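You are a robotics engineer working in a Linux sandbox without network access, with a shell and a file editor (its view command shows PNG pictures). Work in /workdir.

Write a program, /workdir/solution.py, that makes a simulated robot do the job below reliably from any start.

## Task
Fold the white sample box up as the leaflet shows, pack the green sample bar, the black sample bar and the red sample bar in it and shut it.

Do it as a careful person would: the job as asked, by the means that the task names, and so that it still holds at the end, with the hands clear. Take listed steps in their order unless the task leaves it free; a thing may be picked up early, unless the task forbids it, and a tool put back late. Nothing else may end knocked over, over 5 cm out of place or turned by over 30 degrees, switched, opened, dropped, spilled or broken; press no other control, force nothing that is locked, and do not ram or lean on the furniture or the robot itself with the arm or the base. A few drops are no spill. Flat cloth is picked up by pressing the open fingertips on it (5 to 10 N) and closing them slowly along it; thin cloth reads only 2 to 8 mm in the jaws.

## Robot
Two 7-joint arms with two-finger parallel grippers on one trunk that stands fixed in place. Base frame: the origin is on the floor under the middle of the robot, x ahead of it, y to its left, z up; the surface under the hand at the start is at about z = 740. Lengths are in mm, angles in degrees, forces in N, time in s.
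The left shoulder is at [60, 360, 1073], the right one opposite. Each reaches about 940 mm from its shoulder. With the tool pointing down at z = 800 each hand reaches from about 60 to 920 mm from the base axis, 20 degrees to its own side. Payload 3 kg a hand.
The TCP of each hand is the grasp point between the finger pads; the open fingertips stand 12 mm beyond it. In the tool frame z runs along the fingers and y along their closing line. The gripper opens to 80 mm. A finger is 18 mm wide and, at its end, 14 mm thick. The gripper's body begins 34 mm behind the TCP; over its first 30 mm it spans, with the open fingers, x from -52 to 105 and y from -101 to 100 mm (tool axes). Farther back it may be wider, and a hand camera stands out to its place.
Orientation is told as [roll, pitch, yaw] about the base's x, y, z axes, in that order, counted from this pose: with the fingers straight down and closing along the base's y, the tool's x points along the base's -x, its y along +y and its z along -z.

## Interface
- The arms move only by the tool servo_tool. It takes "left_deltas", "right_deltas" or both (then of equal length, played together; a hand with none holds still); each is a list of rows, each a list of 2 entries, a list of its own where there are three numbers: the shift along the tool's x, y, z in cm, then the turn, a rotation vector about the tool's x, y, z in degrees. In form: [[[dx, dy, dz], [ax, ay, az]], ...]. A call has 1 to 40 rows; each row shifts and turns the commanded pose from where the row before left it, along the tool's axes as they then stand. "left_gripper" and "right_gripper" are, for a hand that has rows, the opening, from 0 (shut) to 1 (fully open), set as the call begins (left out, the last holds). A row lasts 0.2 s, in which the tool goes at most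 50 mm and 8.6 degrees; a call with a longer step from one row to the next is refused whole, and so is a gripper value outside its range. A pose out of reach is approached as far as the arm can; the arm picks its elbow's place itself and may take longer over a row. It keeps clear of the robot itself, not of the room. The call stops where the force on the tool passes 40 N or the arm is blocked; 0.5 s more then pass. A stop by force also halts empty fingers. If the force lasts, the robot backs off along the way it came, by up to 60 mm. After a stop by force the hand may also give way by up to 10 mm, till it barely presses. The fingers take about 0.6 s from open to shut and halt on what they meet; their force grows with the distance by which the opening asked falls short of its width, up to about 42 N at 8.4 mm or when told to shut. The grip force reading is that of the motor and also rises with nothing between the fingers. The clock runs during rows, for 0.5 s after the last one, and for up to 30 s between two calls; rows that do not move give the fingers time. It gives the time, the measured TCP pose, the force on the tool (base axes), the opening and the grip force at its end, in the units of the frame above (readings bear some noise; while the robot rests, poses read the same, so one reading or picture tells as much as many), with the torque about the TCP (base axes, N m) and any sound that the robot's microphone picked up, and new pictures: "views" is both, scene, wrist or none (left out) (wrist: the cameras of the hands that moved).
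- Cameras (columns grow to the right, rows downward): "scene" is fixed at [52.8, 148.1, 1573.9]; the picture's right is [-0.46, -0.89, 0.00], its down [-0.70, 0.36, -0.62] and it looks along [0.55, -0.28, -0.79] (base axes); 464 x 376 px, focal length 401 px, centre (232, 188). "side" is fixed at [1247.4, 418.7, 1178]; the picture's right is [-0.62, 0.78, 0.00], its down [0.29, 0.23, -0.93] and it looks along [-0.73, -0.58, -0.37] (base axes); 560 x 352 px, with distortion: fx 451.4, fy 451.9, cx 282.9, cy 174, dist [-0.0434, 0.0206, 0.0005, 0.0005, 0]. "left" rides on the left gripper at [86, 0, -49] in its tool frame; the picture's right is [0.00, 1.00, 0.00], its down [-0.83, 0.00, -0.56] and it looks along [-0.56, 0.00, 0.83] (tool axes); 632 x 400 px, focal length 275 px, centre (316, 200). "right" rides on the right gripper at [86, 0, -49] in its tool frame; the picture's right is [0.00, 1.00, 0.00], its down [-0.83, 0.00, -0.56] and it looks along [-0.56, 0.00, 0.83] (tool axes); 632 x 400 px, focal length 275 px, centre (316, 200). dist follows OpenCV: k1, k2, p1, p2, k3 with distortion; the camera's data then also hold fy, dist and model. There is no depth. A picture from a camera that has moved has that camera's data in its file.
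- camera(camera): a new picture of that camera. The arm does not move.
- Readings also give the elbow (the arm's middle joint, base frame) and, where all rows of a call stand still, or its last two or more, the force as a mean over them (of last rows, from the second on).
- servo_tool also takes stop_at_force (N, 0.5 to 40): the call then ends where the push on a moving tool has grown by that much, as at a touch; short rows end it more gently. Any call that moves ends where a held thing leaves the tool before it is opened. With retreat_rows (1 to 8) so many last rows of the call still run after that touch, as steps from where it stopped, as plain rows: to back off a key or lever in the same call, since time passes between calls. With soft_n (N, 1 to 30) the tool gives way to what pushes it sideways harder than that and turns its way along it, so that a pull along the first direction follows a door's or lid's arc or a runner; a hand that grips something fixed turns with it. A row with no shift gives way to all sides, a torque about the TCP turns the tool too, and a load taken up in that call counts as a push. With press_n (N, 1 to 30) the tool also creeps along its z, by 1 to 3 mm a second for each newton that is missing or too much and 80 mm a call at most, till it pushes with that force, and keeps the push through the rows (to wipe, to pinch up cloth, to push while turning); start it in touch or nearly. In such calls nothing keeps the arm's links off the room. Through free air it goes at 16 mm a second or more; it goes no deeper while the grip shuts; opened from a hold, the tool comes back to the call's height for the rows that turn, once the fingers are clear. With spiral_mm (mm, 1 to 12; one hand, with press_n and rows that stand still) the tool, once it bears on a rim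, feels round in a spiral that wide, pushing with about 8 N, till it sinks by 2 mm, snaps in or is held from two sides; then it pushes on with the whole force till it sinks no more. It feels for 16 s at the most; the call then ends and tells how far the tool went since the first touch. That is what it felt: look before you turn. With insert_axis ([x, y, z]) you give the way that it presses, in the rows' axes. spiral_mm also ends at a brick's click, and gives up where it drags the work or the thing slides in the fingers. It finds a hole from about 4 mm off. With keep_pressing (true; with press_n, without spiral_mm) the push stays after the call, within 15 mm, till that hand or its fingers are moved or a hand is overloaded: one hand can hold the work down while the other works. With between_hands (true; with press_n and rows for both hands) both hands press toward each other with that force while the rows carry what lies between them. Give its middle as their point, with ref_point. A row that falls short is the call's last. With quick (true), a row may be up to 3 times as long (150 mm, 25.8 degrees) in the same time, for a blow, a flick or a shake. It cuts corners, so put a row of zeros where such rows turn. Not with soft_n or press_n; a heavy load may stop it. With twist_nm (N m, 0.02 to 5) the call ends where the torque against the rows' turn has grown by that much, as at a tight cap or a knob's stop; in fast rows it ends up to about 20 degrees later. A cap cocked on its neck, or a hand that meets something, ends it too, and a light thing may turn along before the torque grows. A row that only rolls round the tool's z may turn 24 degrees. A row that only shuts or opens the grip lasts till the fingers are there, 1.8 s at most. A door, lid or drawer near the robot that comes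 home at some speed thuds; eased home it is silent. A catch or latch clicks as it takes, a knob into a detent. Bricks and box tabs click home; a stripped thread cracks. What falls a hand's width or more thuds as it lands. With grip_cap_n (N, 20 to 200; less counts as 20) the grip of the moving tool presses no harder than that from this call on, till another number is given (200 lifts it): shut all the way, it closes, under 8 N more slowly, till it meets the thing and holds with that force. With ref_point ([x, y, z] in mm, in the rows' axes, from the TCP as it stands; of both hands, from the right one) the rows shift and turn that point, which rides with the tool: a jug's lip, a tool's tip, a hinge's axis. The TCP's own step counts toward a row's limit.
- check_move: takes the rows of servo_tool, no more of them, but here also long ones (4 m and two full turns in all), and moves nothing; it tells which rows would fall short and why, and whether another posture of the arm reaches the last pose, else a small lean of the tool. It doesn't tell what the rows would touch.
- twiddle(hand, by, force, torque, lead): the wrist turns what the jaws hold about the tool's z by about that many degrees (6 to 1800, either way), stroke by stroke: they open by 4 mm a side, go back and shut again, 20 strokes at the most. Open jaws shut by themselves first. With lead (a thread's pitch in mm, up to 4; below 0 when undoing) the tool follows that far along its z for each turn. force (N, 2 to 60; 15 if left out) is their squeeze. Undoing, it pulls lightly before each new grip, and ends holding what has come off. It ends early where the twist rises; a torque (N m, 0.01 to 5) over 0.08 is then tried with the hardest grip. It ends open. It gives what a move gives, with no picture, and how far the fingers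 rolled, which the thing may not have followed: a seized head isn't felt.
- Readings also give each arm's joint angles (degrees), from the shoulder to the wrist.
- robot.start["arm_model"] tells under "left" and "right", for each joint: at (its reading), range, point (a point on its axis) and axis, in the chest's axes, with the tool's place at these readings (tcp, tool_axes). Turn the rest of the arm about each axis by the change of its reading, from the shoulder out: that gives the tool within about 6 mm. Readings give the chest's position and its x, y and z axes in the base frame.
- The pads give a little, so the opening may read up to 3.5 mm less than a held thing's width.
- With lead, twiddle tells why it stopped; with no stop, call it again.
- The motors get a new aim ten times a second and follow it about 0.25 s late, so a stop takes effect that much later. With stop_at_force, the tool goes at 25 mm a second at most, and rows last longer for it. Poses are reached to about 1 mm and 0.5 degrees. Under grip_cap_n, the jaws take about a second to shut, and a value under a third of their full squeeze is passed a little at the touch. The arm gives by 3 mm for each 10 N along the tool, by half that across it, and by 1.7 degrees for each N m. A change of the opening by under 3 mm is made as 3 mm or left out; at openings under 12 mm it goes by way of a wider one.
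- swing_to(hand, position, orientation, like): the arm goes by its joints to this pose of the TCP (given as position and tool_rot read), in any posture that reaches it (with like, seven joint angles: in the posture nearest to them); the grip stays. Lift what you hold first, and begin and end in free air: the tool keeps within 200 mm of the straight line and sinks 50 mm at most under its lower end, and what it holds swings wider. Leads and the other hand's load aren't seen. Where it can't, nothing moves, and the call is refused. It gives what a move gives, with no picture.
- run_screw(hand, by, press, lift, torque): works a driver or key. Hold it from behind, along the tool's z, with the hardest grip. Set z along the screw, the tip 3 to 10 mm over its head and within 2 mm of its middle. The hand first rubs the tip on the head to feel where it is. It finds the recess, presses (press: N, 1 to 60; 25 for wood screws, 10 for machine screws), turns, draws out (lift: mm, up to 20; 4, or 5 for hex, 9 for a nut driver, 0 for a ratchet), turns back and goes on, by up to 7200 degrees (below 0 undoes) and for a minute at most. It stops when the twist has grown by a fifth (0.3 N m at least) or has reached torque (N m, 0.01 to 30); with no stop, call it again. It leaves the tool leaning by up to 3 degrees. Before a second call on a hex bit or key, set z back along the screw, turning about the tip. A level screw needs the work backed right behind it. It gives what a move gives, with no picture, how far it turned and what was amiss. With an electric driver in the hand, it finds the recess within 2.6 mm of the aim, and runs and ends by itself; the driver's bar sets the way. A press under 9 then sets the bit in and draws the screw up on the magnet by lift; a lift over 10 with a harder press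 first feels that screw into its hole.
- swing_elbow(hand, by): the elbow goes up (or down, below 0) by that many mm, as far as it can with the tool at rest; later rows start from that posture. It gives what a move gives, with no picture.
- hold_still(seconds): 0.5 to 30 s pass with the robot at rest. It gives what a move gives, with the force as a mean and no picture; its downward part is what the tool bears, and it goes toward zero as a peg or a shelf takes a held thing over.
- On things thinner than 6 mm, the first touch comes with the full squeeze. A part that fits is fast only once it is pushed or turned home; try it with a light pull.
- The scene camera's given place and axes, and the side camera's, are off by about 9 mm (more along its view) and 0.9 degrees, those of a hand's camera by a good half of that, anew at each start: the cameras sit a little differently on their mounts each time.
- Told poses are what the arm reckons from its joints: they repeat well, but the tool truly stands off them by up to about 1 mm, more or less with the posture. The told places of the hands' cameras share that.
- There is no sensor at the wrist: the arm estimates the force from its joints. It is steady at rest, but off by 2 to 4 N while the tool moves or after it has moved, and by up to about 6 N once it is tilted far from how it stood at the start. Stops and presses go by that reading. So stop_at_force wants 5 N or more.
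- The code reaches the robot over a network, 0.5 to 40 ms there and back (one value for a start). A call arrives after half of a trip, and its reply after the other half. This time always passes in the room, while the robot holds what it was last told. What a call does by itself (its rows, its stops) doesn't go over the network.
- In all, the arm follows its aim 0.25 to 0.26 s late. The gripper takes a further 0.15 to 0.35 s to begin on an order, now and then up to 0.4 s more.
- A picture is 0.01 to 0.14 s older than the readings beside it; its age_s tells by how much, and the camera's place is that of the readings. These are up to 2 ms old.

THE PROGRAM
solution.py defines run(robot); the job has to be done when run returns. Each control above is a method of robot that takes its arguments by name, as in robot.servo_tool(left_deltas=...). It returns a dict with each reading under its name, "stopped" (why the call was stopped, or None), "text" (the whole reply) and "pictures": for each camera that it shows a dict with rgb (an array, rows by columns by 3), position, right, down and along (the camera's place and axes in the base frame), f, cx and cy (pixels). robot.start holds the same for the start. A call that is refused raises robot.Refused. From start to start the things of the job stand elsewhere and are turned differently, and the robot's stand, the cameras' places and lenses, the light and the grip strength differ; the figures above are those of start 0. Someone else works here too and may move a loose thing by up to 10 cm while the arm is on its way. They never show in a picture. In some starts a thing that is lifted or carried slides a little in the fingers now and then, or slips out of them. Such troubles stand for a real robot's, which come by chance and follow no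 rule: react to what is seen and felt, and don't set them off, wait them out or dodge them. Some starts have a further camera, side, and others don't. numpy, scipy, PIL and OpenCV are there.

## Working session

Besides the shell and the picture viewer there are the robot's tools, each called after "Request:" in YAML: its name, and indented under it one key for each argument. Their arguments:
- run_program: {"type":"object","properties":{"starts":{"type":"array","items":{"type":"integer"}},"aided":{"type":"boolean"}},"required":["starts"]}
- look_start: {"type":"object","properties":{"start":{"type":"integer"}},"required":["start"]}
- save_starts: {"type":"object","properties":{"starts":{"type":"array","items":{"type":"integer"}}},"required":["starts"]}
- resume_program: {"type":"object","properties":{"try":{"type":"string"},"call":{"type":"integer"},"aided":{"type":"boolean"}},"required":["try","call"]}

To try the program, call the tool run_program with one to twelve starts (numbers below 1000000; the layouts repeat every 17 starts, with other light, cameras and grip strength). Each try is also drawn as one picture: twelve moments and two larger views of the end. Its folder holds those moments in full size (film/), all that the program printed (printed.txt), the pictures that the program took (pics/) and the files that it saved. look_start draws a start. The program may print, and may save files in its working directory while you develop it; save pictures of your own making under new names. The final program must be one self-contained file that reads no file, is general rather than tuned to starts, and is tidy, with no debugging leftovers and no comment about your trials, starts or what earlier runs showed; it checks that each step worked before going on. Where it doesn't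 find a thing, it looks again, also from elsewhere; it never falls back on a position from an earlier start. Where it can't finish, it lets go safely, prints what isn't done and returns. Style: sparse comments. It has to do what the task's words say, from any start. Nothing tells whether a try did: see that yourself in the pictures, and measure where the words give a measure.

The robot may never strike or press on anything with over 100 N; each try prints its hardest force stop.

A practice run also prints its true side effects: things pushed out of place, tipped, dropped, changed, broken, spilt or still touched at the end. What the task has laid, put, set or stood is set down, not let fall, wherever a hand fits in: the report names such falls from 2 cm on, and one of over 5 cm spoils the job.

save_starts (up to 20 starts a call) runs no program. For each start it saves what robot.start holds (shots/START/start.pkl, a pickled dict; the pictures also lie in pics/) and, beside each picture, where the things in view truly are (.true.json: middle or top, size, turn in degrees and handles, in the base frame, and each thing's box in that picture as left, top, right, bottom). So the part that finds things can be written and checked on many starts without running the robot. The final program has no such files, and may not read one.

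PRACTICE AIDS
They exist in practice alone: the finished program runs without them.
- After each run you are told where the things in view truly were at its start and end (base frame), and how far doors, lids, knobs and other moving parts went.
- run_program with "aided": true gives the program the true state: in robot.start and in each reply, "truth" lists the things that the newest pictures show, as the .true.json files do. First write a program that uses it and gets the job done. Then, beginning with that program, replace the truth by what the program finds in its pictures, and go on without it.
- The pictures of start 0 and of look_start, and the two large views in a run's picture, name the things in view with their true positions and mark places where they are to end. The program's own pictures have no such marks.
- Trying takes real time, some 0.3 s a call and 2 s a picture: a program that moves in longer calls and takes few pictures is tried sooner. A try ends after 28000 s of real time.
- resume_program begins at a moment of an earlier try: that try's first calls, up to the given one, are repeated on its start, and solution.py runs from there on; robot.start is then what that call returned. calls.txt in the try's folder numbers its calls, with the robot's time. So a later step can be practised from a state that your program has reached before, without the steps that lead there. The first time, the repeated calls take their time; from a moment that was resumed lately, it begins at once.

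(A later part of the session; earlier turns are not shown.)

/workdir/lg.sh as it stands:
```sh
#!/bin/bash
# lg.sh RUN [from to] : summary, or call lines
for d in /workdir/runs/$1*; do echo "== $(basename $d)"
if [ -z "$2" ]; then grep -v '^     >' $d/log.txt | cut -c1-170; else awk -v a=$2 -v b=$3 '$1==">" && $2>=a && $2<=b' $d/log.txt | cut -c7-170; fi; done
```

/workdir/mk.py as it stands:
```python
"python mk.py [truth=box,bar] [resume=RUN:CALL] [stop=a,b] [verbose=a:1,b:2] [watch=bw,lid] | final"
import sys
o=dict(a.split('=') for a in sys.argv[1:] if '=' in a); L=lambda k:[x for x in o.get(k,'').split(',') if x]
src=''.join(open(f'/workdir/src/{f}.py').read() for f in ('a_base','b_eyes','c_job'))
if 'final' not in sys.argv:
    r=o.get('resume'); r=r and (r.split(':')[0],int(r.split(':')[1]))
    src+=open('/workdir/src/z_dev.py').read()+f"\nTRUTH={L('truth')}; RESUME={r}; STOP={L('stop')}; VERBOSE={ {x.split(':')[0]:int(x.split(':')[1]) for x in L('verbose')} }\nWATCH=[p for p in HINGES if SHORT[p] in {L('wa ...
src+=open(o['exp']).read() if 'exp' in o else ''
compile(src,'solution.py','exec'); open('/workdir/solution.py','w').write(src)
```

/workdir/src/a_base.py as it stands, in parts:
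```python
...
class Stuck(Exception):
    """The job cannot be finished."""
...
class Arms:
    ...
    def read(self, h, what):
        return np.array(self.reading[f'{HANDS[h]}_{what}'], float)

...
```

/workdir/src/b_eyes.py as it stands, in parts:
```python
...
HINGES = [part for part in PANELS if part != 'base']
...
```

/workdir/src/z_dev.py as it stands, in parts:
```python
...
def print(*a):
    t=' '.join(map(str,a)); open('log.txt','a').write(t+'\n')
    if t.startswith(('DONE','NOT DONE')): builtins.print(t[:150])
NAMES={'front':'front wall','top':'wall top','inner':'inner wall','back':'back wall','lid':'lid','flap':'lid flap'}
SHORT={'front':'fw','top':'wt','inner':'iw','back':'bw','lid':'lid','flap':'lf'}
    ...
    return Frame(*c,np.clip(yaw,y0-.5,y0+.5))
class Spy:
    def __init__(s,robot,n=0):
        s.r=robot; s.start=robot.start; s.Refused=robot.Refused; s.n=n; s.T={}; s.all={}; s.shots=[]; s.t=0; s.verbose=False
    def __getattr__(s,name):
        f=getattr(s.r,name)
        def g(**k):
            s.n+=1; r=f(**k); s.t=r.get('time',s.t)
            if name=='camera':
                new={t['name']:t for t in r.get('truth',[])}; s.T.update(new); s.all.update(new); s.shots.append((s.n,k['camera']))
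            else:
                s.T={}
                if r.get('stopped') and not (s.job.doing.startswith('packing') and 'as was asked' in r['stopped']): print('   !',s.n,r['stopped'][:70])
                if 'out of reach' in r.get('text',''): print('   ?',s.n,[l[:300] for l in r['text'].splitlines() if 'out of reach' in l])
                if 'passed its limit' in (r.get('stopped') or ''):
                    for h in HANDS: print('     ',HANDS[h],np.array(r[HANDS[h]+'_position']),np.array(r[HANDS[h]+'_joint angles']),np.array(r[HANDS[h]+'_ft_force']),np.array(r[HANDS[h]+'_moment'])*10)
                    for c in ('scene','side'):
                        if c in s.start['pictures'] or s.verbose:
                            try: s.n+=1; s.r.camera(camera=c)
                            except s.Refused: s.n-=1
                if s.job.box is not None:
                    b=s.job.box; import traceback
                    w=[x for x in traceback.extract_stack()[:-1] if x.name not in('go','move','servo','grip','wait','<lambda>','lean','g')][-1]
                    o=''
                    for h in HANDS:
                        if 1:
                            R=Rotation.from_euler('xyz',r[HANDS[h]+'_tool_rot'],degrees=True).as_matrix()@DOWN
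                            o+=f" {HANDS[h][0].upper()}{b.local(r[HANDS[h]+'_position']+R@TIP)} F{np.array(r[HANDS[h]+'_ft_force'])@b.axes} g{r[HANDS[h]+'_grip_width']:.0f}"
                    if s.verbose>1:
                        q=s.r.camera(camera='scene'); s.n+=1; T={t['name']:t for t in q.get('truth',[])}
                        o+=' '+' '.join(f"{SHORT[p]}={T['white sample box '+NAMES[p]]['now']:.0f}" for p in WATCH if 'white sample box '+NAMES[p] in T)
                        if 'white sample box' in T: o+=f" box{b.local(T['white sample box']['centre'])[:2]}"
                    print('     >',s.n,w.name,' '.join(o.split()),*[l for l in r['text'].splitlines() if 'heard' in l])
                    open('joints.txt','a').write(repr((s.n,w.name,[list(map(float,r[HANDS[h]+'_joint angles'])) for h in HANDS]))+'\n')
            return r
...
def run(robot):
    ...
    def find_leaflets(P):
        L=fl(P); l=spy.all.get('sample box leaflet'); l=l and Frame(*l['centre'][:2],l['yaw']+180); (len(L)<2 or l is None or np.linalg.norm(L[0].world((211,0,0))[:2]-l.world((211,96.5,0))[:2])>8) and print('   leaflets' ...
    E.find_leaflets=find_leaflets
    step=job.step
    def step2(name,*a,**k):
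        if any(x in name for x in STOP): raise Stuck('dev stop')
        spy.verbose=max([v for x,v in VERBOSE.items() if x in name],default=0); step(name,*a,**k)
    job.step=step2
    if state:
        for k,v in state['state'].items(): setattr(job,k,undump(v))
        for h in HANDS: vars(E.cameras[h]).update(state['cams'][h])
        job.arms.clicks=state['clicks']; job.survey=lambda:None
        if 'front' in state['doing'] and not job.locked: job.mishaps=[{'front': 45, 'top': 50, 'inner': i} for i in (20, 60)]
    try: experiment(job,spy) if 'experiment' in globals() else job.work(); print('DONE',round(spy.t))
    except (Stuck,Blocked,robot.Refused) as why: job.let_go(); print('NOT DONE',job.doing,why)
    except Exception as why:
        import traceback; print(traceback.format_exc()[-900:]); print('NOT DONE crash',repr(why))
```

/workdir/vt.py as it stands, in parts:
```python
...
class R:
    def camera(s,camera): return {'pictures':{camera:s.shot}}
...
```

```bash
cd /workdir
python - <<'P'
s=open('src/z_dev.py').read()
old="q=s.r.camera(camera='scene'); s.n+=1; T={t['name']:t for t in q.get('truth',[])}\n"
new="""T={}
                        for c in ['scene','side','right'][:s.verbose-1 if w.name not in('hold_down','view','straighten') else 0]:
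                            if c in s.start['pictures'] or c in CAMS: q=s.r.camera(camera=c); s.n+=1; T.update({t['name']:t for t in q.get('truth',[])})
"""
assert old in s
s=s.replace(old,new).replace("class Spy:","CAMS=['scene','right']\nclass Spy:")
s=s.replace("    if state:\n","    try: RESUME and max(VERBOSE.values(),default=0)>2 and (robot.camera(camera='side'),CAMS.append('side'),setattr(spy,'n',spy.n+1))\n    except robot.Refused: pass\n    if state:\n")
s=s.replace("        if any(x in name for x in STOP): raise Stuck('dev stop')\n","        if any(x in name for x in STOP): raise Stuck('dev stop')\n        if TRIES: k['tries']=TRIES\n").replace("CAMS=[","TRIES=0\nCAMS=[")
open('src/z_dev.py','w').write(s)
s=open('mk.py').read()
s=s.replace("src+=open(o['exp'])","src+=f\"TRIES={o['tries']}\\n\" if 'tries' in o else ''\nsrc+=open(o['exp'])")
open('mk.py','w').write(s)
P
ls runs/080_start50/pics | grep -c side; python mk.py resume=080_start50:171 stop=creasing verbose=front:4 watch=fw,wt,iw,fe+,fe-,s+,s- tries=1
```

```text
6
```

Request:
resume_program:
  try: "080_start50"
  call: 171
  aided: true

```text
start 50: the program ran to its end; ended at 507 s after 173 calls; force stops 0; side effects: none; picture: runs/081_start50/film.png
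truly, at the start (base frame, mm): white sample box middle [564.0, -153.0, 741.0], turned 74.0 degrees; green sample bar middle [813.0, 100.0, 749.0], turned -174.0 degrees; white sample box inside top [562.0, -153.0, 743.0], turned 74.0 degrees; black sample bar middle [791.0, -93.0, 749.0], turned -171.0 degrees; red sample bar middle [770.0, -251.0, 749.0], turned -24.0 degrees; sample box leaflet middle [617.0, -417.0, 873.0], turned 179.0 degrees; white sample box right back ear middle [502.0, -13.0, 741.0], turned to 0.0 degrees (shut 90.0, open 0.0); white sample box right lid wing middle [406.0, 4.0, 741.0], turned to 0.0 degrees (shut 90.0, open 0.0); white sample box right side middle [596.0, -40.0, 741.0], turned to 0.0 degrees (shut 90.0, open 0.0); white sample box left side middle [532.0, -267.0, 741.0], turned to 0.0 degrees (shut 90.0, open 0.0); white sample box left back ear middle [438.0, -240.0, 741.0], turned to 0.0 degrees (shut 90.0, open 0.0); white sample box back wall middle [469.0, -127.0, 741.0], turned to -0.0 degrees (shut 90.0, open 0.0); white sample box lid middle [380.0, -101.0, 741.0], turned to 0.0 degrees (shut 90.0, open 0.0); white sample box left front ear middle [628.0, -294.0, 741.0], turned to -0.0 degrees (shut 90.0, open 0.0); white sample box left lid wing middle [348.0, -205.0, 741.0], turned to 0.0 degrees (shut 90.0, open 0.0); white sample box lid flap middle [294.0, -77.0, 741.0], turned to 0.0 degrees (shut 90.0, open 0.0)
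truly, at the end (base frame, mm): white sample box middle [502.0, 54.0, 742.0], turned 90.0 degrees; green sample bar middle [813.0, 100.0, 749.0], turned -174.0 degrees; white sample box inside top [501.0, 54.0, 743.0], turned 90.0 degrees; black sample bar middle [791.0, -93.0, 749.0], turned -171.0 degrees; red sample bar middle [770.0, -251.0, 749.0], turned -24.0 degrees; white sample box right side middle [502.0, 151.0, 763.0], turned to 88.7 degrees (shut 90.0, open 0.0); white sample box left side middle [502.0, -43.0, 763.0], turned to 88.7 degrees (shut 90.0, open 0.0); white sample box right back ear middle [425.0, 127.0, 763.0], turned to 80.4 degrees (shut 90.0, open 0.0); white sample box left back ear middle [424.0, -19.0, 763.0], turned to 78.9 degrees (shut 90.0, open 0.0); white sample box wall top middle [576.0, 54.0, 785.0], turned to 80.2 degrees (shut 90.0, open 0.0); white sample box inner wall middle [572.0, 54.0, 765.0], turned to 98.8 degrees (shut 90.0, open 0.0); white sample box back wall middle [404.0, 54.0, 742.0], turned to -0.0 degrees (shut 90.0, open 0.0); white sample box right lid wing middle [308.0, 162.0, 742.0], turned to 0.0 degrees (shut 90.0, open 0.0); white sample box front wall middle [579.0, 54.0, 763.0], turned to 89.4 degrees (shut 90.0, open 0.0); white sample box left lid wing middle [308.0, -54.0, 742.0], turned to 0.1 degrees (shut 90.0, open 0.0); white sample box lid middle [311.0, 54.0, 741.0], turned to 0.0 degrees (shut 90.0, open 0.0)
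truly, parts that move: white sample box right back ear turns from 90 (shut) to 0 (open) degrees: 0 at the start, -7.2 to 138.9 on the way, 80.4 at the end; white sample box right lid wing turns from 90 (shut) to 0 (open) degrees: 0 at the start, 0 to 0.1 on the way, 0 at the end; white sample box right side turns from 90 (shut) to 0 (open) degrees: 0 at the start, -0.7 to 137.8 on the way, 88.7 at the end; white sample box left side turns from 90 (shut) to 0 (open) degrees: 0 at the start, 0 to 136.6 on the way, 88.7 at the end; white sample box left back ear turns from 90 (shut) to 0 (open) degrees: 0 at the start, -4.5 to 136.6 on the way, 78.9 at the end; white sample box back wall turns from 90 (shut) to 0 (open) degrees: -0 at the start, -0.7 to 0.1 on the way, -0 at the end; white sample box lid turns from 90 (shut) to 0 (open) degrees: 0 at the start, -0.1 to 0.2 on the way, 0 at the end; white sample box left front ear turns from 90 (shut) to 0 (open) degrees: -0 at the start, -4.6 to 140.4 on the way, 89.5 at the end
NOT DONE rolling over the front wall dev stop
```

```bash
cd /workdir && ./lg.sh 081 0 999 | grep -v "hold_down\|view\|straighten" | sed 's/ R\[[^g]*g[0-9]*//'
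```

```text
== 081_start50
 185 lift_edge L[187. 22. 45.] F[-0. 1. 0.] g0 fw=1 wt=10 iw=-1 s+=77 fe+=82 s-=77 fe-=81 box[0. 0.]
 189 lift_edge L[188. 23. 4.] F[-1. 1. 1.] g0 fw=1 wt=10 iw=-1 s+=77 fe+=82 s-=77 fe-=81 box[0. 0.]
 193 lift_edge L[188. 23. 0.] F[-1. 1. 5.] g0 fw=1 wt=10 iw=-1 s+=77 fe+=82 s-=77 fe-=81 box[0. 0.]
 197 lift_edge L[183. 23. 1.] F[1. 1. 2.] g0 fw=1 wt=10 iw=-1 s+=77 fe+=82 s-=77 fe-=81 box[0. 0.]
 201 lift_edge L[181. 22. 0.] F[1. 1. 2.] g0 fw=1 wt=10 iw=-1 s+=77 fe+=82 s-=77 fe-=81 box[0. 0.]
 205 lift_edge L[180. 23. 0.] F[ 5. -1. 2.] g0 fw=1 wt=10 iw=-1 s+=77 fe+=82 s-=77 fe-=81 box[0. 0.]
 209 lift_edge L[179. 23. 1.] F[ 8. -0. 1.] g0 fw=0 wt=10 iw=-1 s+=77 fe+=82 s-=77 fe-=81 box[0. 0.]
 213 lift_edge L[177. 24. 1.] F[11. 1. 3.] g0 fw=-0 wt=11 iw=-0 s+=77 fe+=82 s-=77 fe-=81 box[-1. 0.]
 217 lift_edge L[176. 24. 0.] F[12. 1. 2.] g0 fw=-0 wt=11 iw=-0 s+=77 fe+=82 s-=77 fe-=81 box[-1. 0.]
 221 lift_edge L[176. 24. 0.] F[12. 1. 2.] g0 fw=-0 wt=11 iw=-0 s+=77 fe+=82 s-=77 fe-=81 box[-2. 1.]
 225 lift_edge L[175. 24. 1.] F[14. 1. 2.] g0 fw=-0 wt=11 iw=-0 s+=77 fe+=82 s-=77 fe-=81 box[-2. 1.]
 229 lift_front L[118. 24. 71.] F[4. 1. 4.] g0 fw=45 wt=37 iw=12 s+=77 fe+=82 s-=77 fe-=81 box[-2. 1.]
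 233 lift_front L[119. 23. 69.] F[2. 1. 4.] g38 fw=55 wt=46 iw=12 s+=77 fe+=82 s-=77 fe-=81 box[-2. 1.]
 237 lift_front L[64. 23. 45.] F[9. 1. 9.] g37 fw=96 wt=60 iw=11 s+=78 fe+=125 s-=78 fe-=121 box[-2. 1.]
 241 lift_front L[61. 23. 48.] F[3. 2. 1.] g44 fw=94 wt=52 iw=8 s+=78 fe+=110 s-=77 fe-=110 box[-2. 1.]
 245 lift_front L[60. 23. 49.] F[1. 2. 2.] g45 fw=93 wt=52 iw=8 s+=78 fe+=108 s-=78 fe-=108 box[-3. 0.]
 249 fold_front L[60. 23. 46.] F[ 0. -0. 7.] g40 fw=93 wt=61 iw=12 s+=81 fe+=110 s-=81 fe-=111 box[-3. 0.]
 253 fold_front L[60. 23. 40.] F[-1. -1. 8.] g36 fw=90 wt=82 iw=12 s+=89 fe+=108 s-=89 fe-=108 box[-3. 0.]
 257 fold_front L[62. 23. 39.] F[-3. 0. 14.] g33 fw=88 wt=91 iw=14 s+=92 fe+=103 s-=92 fe-=103 box[-2. 0.]
 261 fold_front L[65. 22. 35.] F[-3. 1. 18.] g29 fw=88 wt=79 iw=43 s+=92 fe+=99 s-=92 fe-=99 box[ 0. -1.]
 265 fold_front L[65. 23. 20.] F[-2. -0. 7.] g27 fw=90 wt=98 iw=47 s+=90 fe+=90 s-=90 fe-=91 box[ 0. -1.]
 269 fold_front L[66. 22. 10.] F[ 1. -0. 6.] g27 fw=90 wt=98 iw=55 s+=90 fe+=90 s-=90 fe-=90 box[ 1. -1.]
 273 fold_front L[67. 23. 10.] F[ 0. -0. 6.] g20 fw=90 wt=84 iw=78 s+=89 fe+=90 s-=89 fe-=90 box[0. 0.]
 277 fold_front L[69. 23. 10.] F[ 0. -1. 6.] g13 fw=89 wt=72 iw=101 s+=88 fe+=90 s-=88 fe-=90 box[-2. 0.]
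 281 fold_front L[70. 23. 10.] F[-2. 1. 7.] g12 fw=89 wt=71 iw=103 s+=88 fe+=90 s-=88 fe-=90 box[-2. 0.]
 285 fold_front L[73. 23. 10.] F[-1. 1. 6.] g9 fw=90 wt=71 iw=109 s+=88 fe+=90 s-=88 fe-=90 box[-1. 0.]
 289 seat_tabs L[73. 23. 10.] F[-1. 0. 6.] g9 fw=90 wt=71 iw=109 s+=88 fe+=90 s-=88 fe-=90 box[-1. 0.]
 293 seat_tabs L[73. 23. 10.] F[-2. 1. 7.] g9 fw=90 wt=72 iw=109 s+=88 fe+=90 s-=88 fe-=90 box[-1. 0.]
 297 seat_tabs L[73. 23. 10.] F[0. 0. 6.] g9 fw=90 wt=72 iw=109 s+=88 fe+=90 s-=88 fe-=90 box[-1. 0.]
 301 seat_tabs L[73. 23. 10.] F[-0. 1. 5.] g9 fw=90 wt=72 iw=108 s+=88 fe+=90 s-=88 fe-=90 box[-1. 1.]
 305 seat_tabs L[75. 23. 9.] F[ 1. 2. 17.] g11 fw=91 wt=78 iw=102 s+=88 fe+=90 s-=88 fe-=90 box[0. 0.]
 309 seat_tabs L[75. 23. 9.] F[ 2. 1. 15.] g11 fw=91 wt=78 iw=102 s+=89 fe+=90 s-=89 fe-=90 box[-1. 0.]
 313 seat_tabs L[75. 23. 9.] F[ 1. 2. 18.] g11 fw=91 wt=79 iw=102 s+=89 fe+=90 s-=89 fe-=90 box[-1. 0.]
 317 seat_tabs L[75. 23. 9.] F[ 1. 2. 17.] g11 fw=91 wt=79 iw=101 s+=89 fe+=90 s-=89 fe-=90 box[0. 0.] heard: click, click
 321 seat_tabs L[75. 23. 9.] F[ 2. 2. 15.] g11 fw=91 wt=79 iw=101 s+=89 fe+=90 s-=89 fe-=90 box[0. 0.]
 325 seat_tabs L[73. 23. 8.] F[ 1. -1. -0.] g20 fw=89 wt=80 iw=99 s+=89 fe+=90 s-=89 fe-=90 box[0. 0.]
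 329 seat_tabs L[73. 23. 14.] F[ 1. 0. -0.] g70 fw=89 wt=80 iw=99 s+=89 fe+=90 s-=89 fe-=90 box[0. 0.]
 333 seat_tabs L[ 73. 24. 100.] F[ 0. -0. -1.] g70 fw=89 wt=80 iw=99 s+=89 fe+=90 s-=89 fe-=90 box[0. 0.]
 337 seat_tabs L[73. 24. 99.] F[ 0. -0. -1.] g70 fw=89 wt=80 iw=99 s+=89 fe+=90 s-=89 fe-=90 box[-1. 0.]
 344 let_go L[-50. 134. 279.] F[-0. 1. -1.] g80 fw=89 wt=80 iw=99 s+=89 s-=89 box[-1. -1.]
```

```bash
cd /workdir
cat > src/x_peek.py <<'E'
def run(robot):
    T={}
    for c in ('scene','side','right'):
        try: T.update({t['name']:t for t in robot.camera(camera=c).get('truth',[])})
        except robot.Refused: pass
    builtins.print(' '.join(f"{SHORT[p]}={T['white sample box '+NAMES[p]]['now']:.0f}" for p in HINGES if 'white sample box '+NAMES[p] in T))
E
python mk.py exp=src/x_peek.py
```

```text
(no output)
```

Request:
resume_program:
  try: "080_start50"
  call: 195
  aided: true

```text
start 50: the program ran to its end; ended at 476 s after 3 calls; force stops 0; side effects: carton inner is still touched; picture: runs/082_start50/film.png
truly, at the start (base frame, mm): white sample box middle [564.0, -153.0, 741.0], turned 74.0 degrees; green sample bar middle [813.0, 100.0, 749.0], turned -174.0 degrees; white sample box inside top [562.0, -153.0, 743.0], turned 74.0 degrees; black sample bar middle [791.0, -93.0, 749.0], turned -171.0 degrees; red sample bar middle [770.0, -251.0, 749.0], turned -24.0 degrees; sample box leaflet middle [617.0, -417.0, 873.0], turned 179.0 degrees; white sample box right back ear middle [502.0, -13.0, 741.0], turned to 0.0 degrees (shut 90.0, open 0.0); white sample box right lid wing middle [406.0, 4.0, 741.0], turned to 0.0 degrees (shut 90.0, open 0.0); white sample box right side middle [596.0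, -40.0, 741.0], turned to 0.0 degrees (shut 90.0, open 0.0); white sample box left side middle [532.0, -267.0, 741.0], turned to 0.0 degrees (shut 90.0, open 0.0); white sample box left back ear middle [438.0, -240.0, 741.0], turned to 0.0 degrees (shut 90.0, open 0.0); white sample box back wall middle [469.0, -127.0, 741.0], turned to -0.0 degrees (shut 90.0, open 0.0); white sample box lid middle [380.0, -101.0, 741.0], turned to 0.0 degrees (shut 90.0, open 0.0); white sample box left front ear middle [628.0, -294.0, 741.0], turned to -0.0 degrees (shut 90.0, open 0.0); white sample box left lid wing middle [348.0, -205.0, 741.0], turned to 0.0 degrees (shut 90.0, open 0.0); white sample box lid flap middle [294.0, -77.0, 741.0], turned to 0.0 degrees (shut 90.0, open 0.0)
truly, at the end (base frame, mm): white sample box middle [501.0, 54.0, 741.0], turned 90.0 degrees; green sample bar middle [813.0, 100.0, 749.0], turned -174.0 degrees; white sample box inside top [500.0, 54.0, 743.0], turned 90.0 degrees; black sample bar middle [791.0, -93.0, 749.0], turned -171.0 degrees; red sample bar middle [770.0, -251.0, 749.0], turned -24.0 degrees; white sample box wall top middle [572.0, 55.0, 786.0], turned to 66.0 degrees (shut 90.0, open 0.0); white sample box inner wall middle [547.0, 55.0, 789.0], turned to 14.9 degrees (shut 90.0, open 0.0); white sample box front wall middle [576.0, 55.0, 763.0], turned to 94.1 degrees (shut 90.0, open 0.0); white sample box right front ear middle [558.0, 133.0, 766.0], turned to 125.9 degrees (shut 90.0, open 0.0); white sample box left front ear middle [559.0, -23.0, 766.0], turned to 125.9 degrees (shut 90.0, open 0.0); white sample box right side middle [501.0, 154.0, 763.0], turned to 81.4 degrees (shut 90.0, open 0.0);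 white sample box left back ear middle [424.0, -22.0, 766.0], turned to 79.1 degrees (shut 90.0, open 0.0); white sample box left side middle [502.0, -46.0, 763.0], turned to 81.4 degrees (shut 90.0, open 0.0); white sample box right back ear middle [424.0, 129.0, 766.0], turned to 80.5 degrees (shut 90.0, open 0.0); white sample box back wall middle [403.0, 53.0, 741.0], turned to 0.0 degrees (shut 90.0, open 0.0); white sample box left lid wing middle [308.0, -56.0, 742.0], turned to 0.1 degrees (shut 90.0, open 0.0)
truly, parts that move: white sample box right back ear turns from 90 (shut) to 0 (open) degrees: 0 at the start, 0 to 80.6 on the way, 80.5 at the end; white sample box right lid wing turns from 90 (shut) to 0 (open) degrees: 0 at the start, 0 to 0 on the way, 0 at the end; white sample box right side turns from 90 (shut) to 0 (open) degrees: 0 at the start, 0 to 81.4 on the way, 81.4 at the end; white sample box left side turns from 90 (shut) to 0 (open) degrees: 0 at the start, 0 to 81.4 on the way, 81.4 at the end; white sample box left back ear turns from 90 (shut) to 0 (open) degrees: 0 at the start, 0 to 79.2 on the way, 79.1 at the end; white sample box back wall turns from 90 (shut) to 0 (open) degrees: -0 at the start, -0 to -0 on the way, 0 at the end; white sample box lid turns from 90 (shut) to 0 (open) degrees: 0 at the start, 0 to 0 on the way, -0 at the end; white sample box left front ear turns from 90 (shut) to 0 (open) degrees: -0 at the start, -0 to 135.3 on the way, 125.9 at the end
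fw=94 wt=66 iw=15 bw=0 s+=81 fe+=126 be+=80 s-=81 fe-=126 be-=79 w-=0
```

Request:
resume_program:
  try: "075_start53"
  call: 159
  aided: true

```text
start 53: the program ran to its end; ended at 380 s after 3 calls; force stops 0; side effects: carton front is still touched; carton inner is still touched; picture: runs/083_start53/film.png
truly, at the start (base frame, mm): white sample box middle [540.0, -101.0, 741.0], turned 83.0 degrees; green sample bar middle [797.0, -16.0, 749.0], turned 24.0 degrees; white sample box inside top [539.0, -101.0, 743.0], turned 83.0 degrees; black sample bar middle [808.0, -171.0, 749.0], turned 154.0 degrees; red sample bar middle [790.0, -282.0, 749.0], turned 138.0 degrees; sample box leaflet middle [523.0, -491.0, 873.0], turned 172.0 degrees; white sample box right back ear middle [457.0, 27.0, 741.0], turned to 0.0 degrees (shut 90.0, open 0.0); white sample box left front ear middle [626.0, -230.0, 741.0], turned to -0.0 degrees (shut 90.0, open 0.0); white sample box right side middle [554.0, 16.0, 741.0], turned to 0.0 degrees (shut 90.0, open 0.0); white sample box left side middle [527.0, -218.0, 741.0], turned to 0.0 degrees (shut 90.0, open 0.0); white sample box right lid wing middle [360.0, 29.0, 741.0], turned to 0.0 degrees (shut 90.0, open 0.0); white sample box back wall middle [443.0, -90.0, 741.0], turned to -0.0 degrees (shut 90.0, open 0.0); white sample box right front ear middle [654.0, 4.0, 741.0], turned to -0.0 degrees (shut 90.0, open 0.0); white sample box left back ear middle [430.0, -207.0, 741.0], turned to 0.0 degrees (shut 90.0, open 0.0); white sample box lid middle [350.0, -79.0, 741.0], turned to 0.0 degrees (shut 90.0, open 0.0); white sample box front wall middle [638.0, -113.0, 741.0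], turned to -0.0 degrees (shut 90.0, open 0.0)
truly, at the end (base frame, mm): white sample box middle [503.0, -44.0, 741.0], turned 91.0 degrees; green sample bar middle [797.0, -16.0, 749.0], turned 24.0 degrees; white sample box inside top [502.0, -44.0, 743.0], turned 91.0 degrees; black sample bar middle [808.0, -171.0, 749.0], turned 154.0 degrees; red sample bar middle [790.0, -282.0, 749.0], turned 138.0 degrees; white sample box wall top middle [583.0, -42.0, 785.0], turned to 88.4 degrees (shut 90.0, open 0.0); white sample box inner wall middle [559.0, -43.0, 781.0], turned to 22.5 degrees (shut 90.0, open 0.0); white sample box front wall middle [583.0, -42.0, 763.0], turned to 80.7 degrees (shut 90.0, open 0.0); white sample box right front ear middle [569.0, 27.0, 762.0], turned to 103.7 degrees (shut 90.0, open 0.0); white sample box left front ear middle [578.0, -112.0, 763.0], turned to 90.2 degrees (shut 90.0, open 0.0); white sample box right side middle [501.0, 52.0, 763.0], turned to 92.3 degrees (shut 90.0, open 0.0); white sample box left back ear middle [427.0, -118.0, 763.0], turned to 78.7 degrees (shut 90.0, open 0.0); white sample box left side middle [505.0, -140.0, 763.0], turned to 89.8 degrees (shut 90.0, open 0.0); white sample box right back ear middle [423.0, 26.0, 762.0], turned to 77.2 degrees (shut 90.0, open 0.0); white sample box back wall middle [405.0, -46.0, 742.0], turned to 0.0 degrees (shut 90.0, open 0.0); white sample box left lid wing middle [311.0, -156.0, 742.0], turned to 0.0 degrees (shut 90.0, open 0.0)
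truly, parts that move: white sample box right back ear turns from 90 (shut) to 0 (open) degrees: 0 at the start, 0 to 133.5 on the way, 77.2 at the end; white sample box left front ear turns from 90 (shut) to 0 (open) degrees: -0 at the start, -1.3 to 136.8 on the way, 90.2 at the end; white sample box right side turns from 90 (shut) to 0 (open) degrees: 0 at the start, -0.1 to 127.4 on the way, 92.3 at the end; white sample box left side turns from 90 (shut) to 0 (open) degrees: 0 at the start, 0 to 134.9 on the way, 89.8 at the end; white sample box right lid wing turns from 90 (shut) to 0 (open) degrees: 0 at the start, 0 to 0 on the way, 0 at the end; white sample box back wall turns from 90 (shut) to 0 (open) degrees: -0 at the start, -0.7 to 0.2 on the way, 0 at the end; white sample box right front ear turns from 90 (shut) to 0 (open) degrees: -0 at the start, -0 to 138.4 on the way, 103.7 at the end; white sample box left back ear turns from 90 (shut) to 0 (open) degrees: 0 at the start, -1.3 to 136.1 on the way, 78.7 at the end
fw=81 wt=88 iw=22 bw=0 s+=92 fe+=104 be+=77 s-=90 fe-=90 be-=79 w-=0
```

```bash
cd /workdir && wc -l src/*.py
```

```text
   241 src/a_base.py
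   536 src/b_eyes.py
   739 src/c_job.py
   326 src/old_b_eyes.py
    16 src/x_back.py
    12 src/x_flap.py
     6 src/x_peek.py
     4 src/x_reach.py
     9 src/x_rock.py
    29 src/x_stiff.py
    11 src/x_top.py
   133 src/z_dev.py
    11 src/z_survey.py
  2073 total
```

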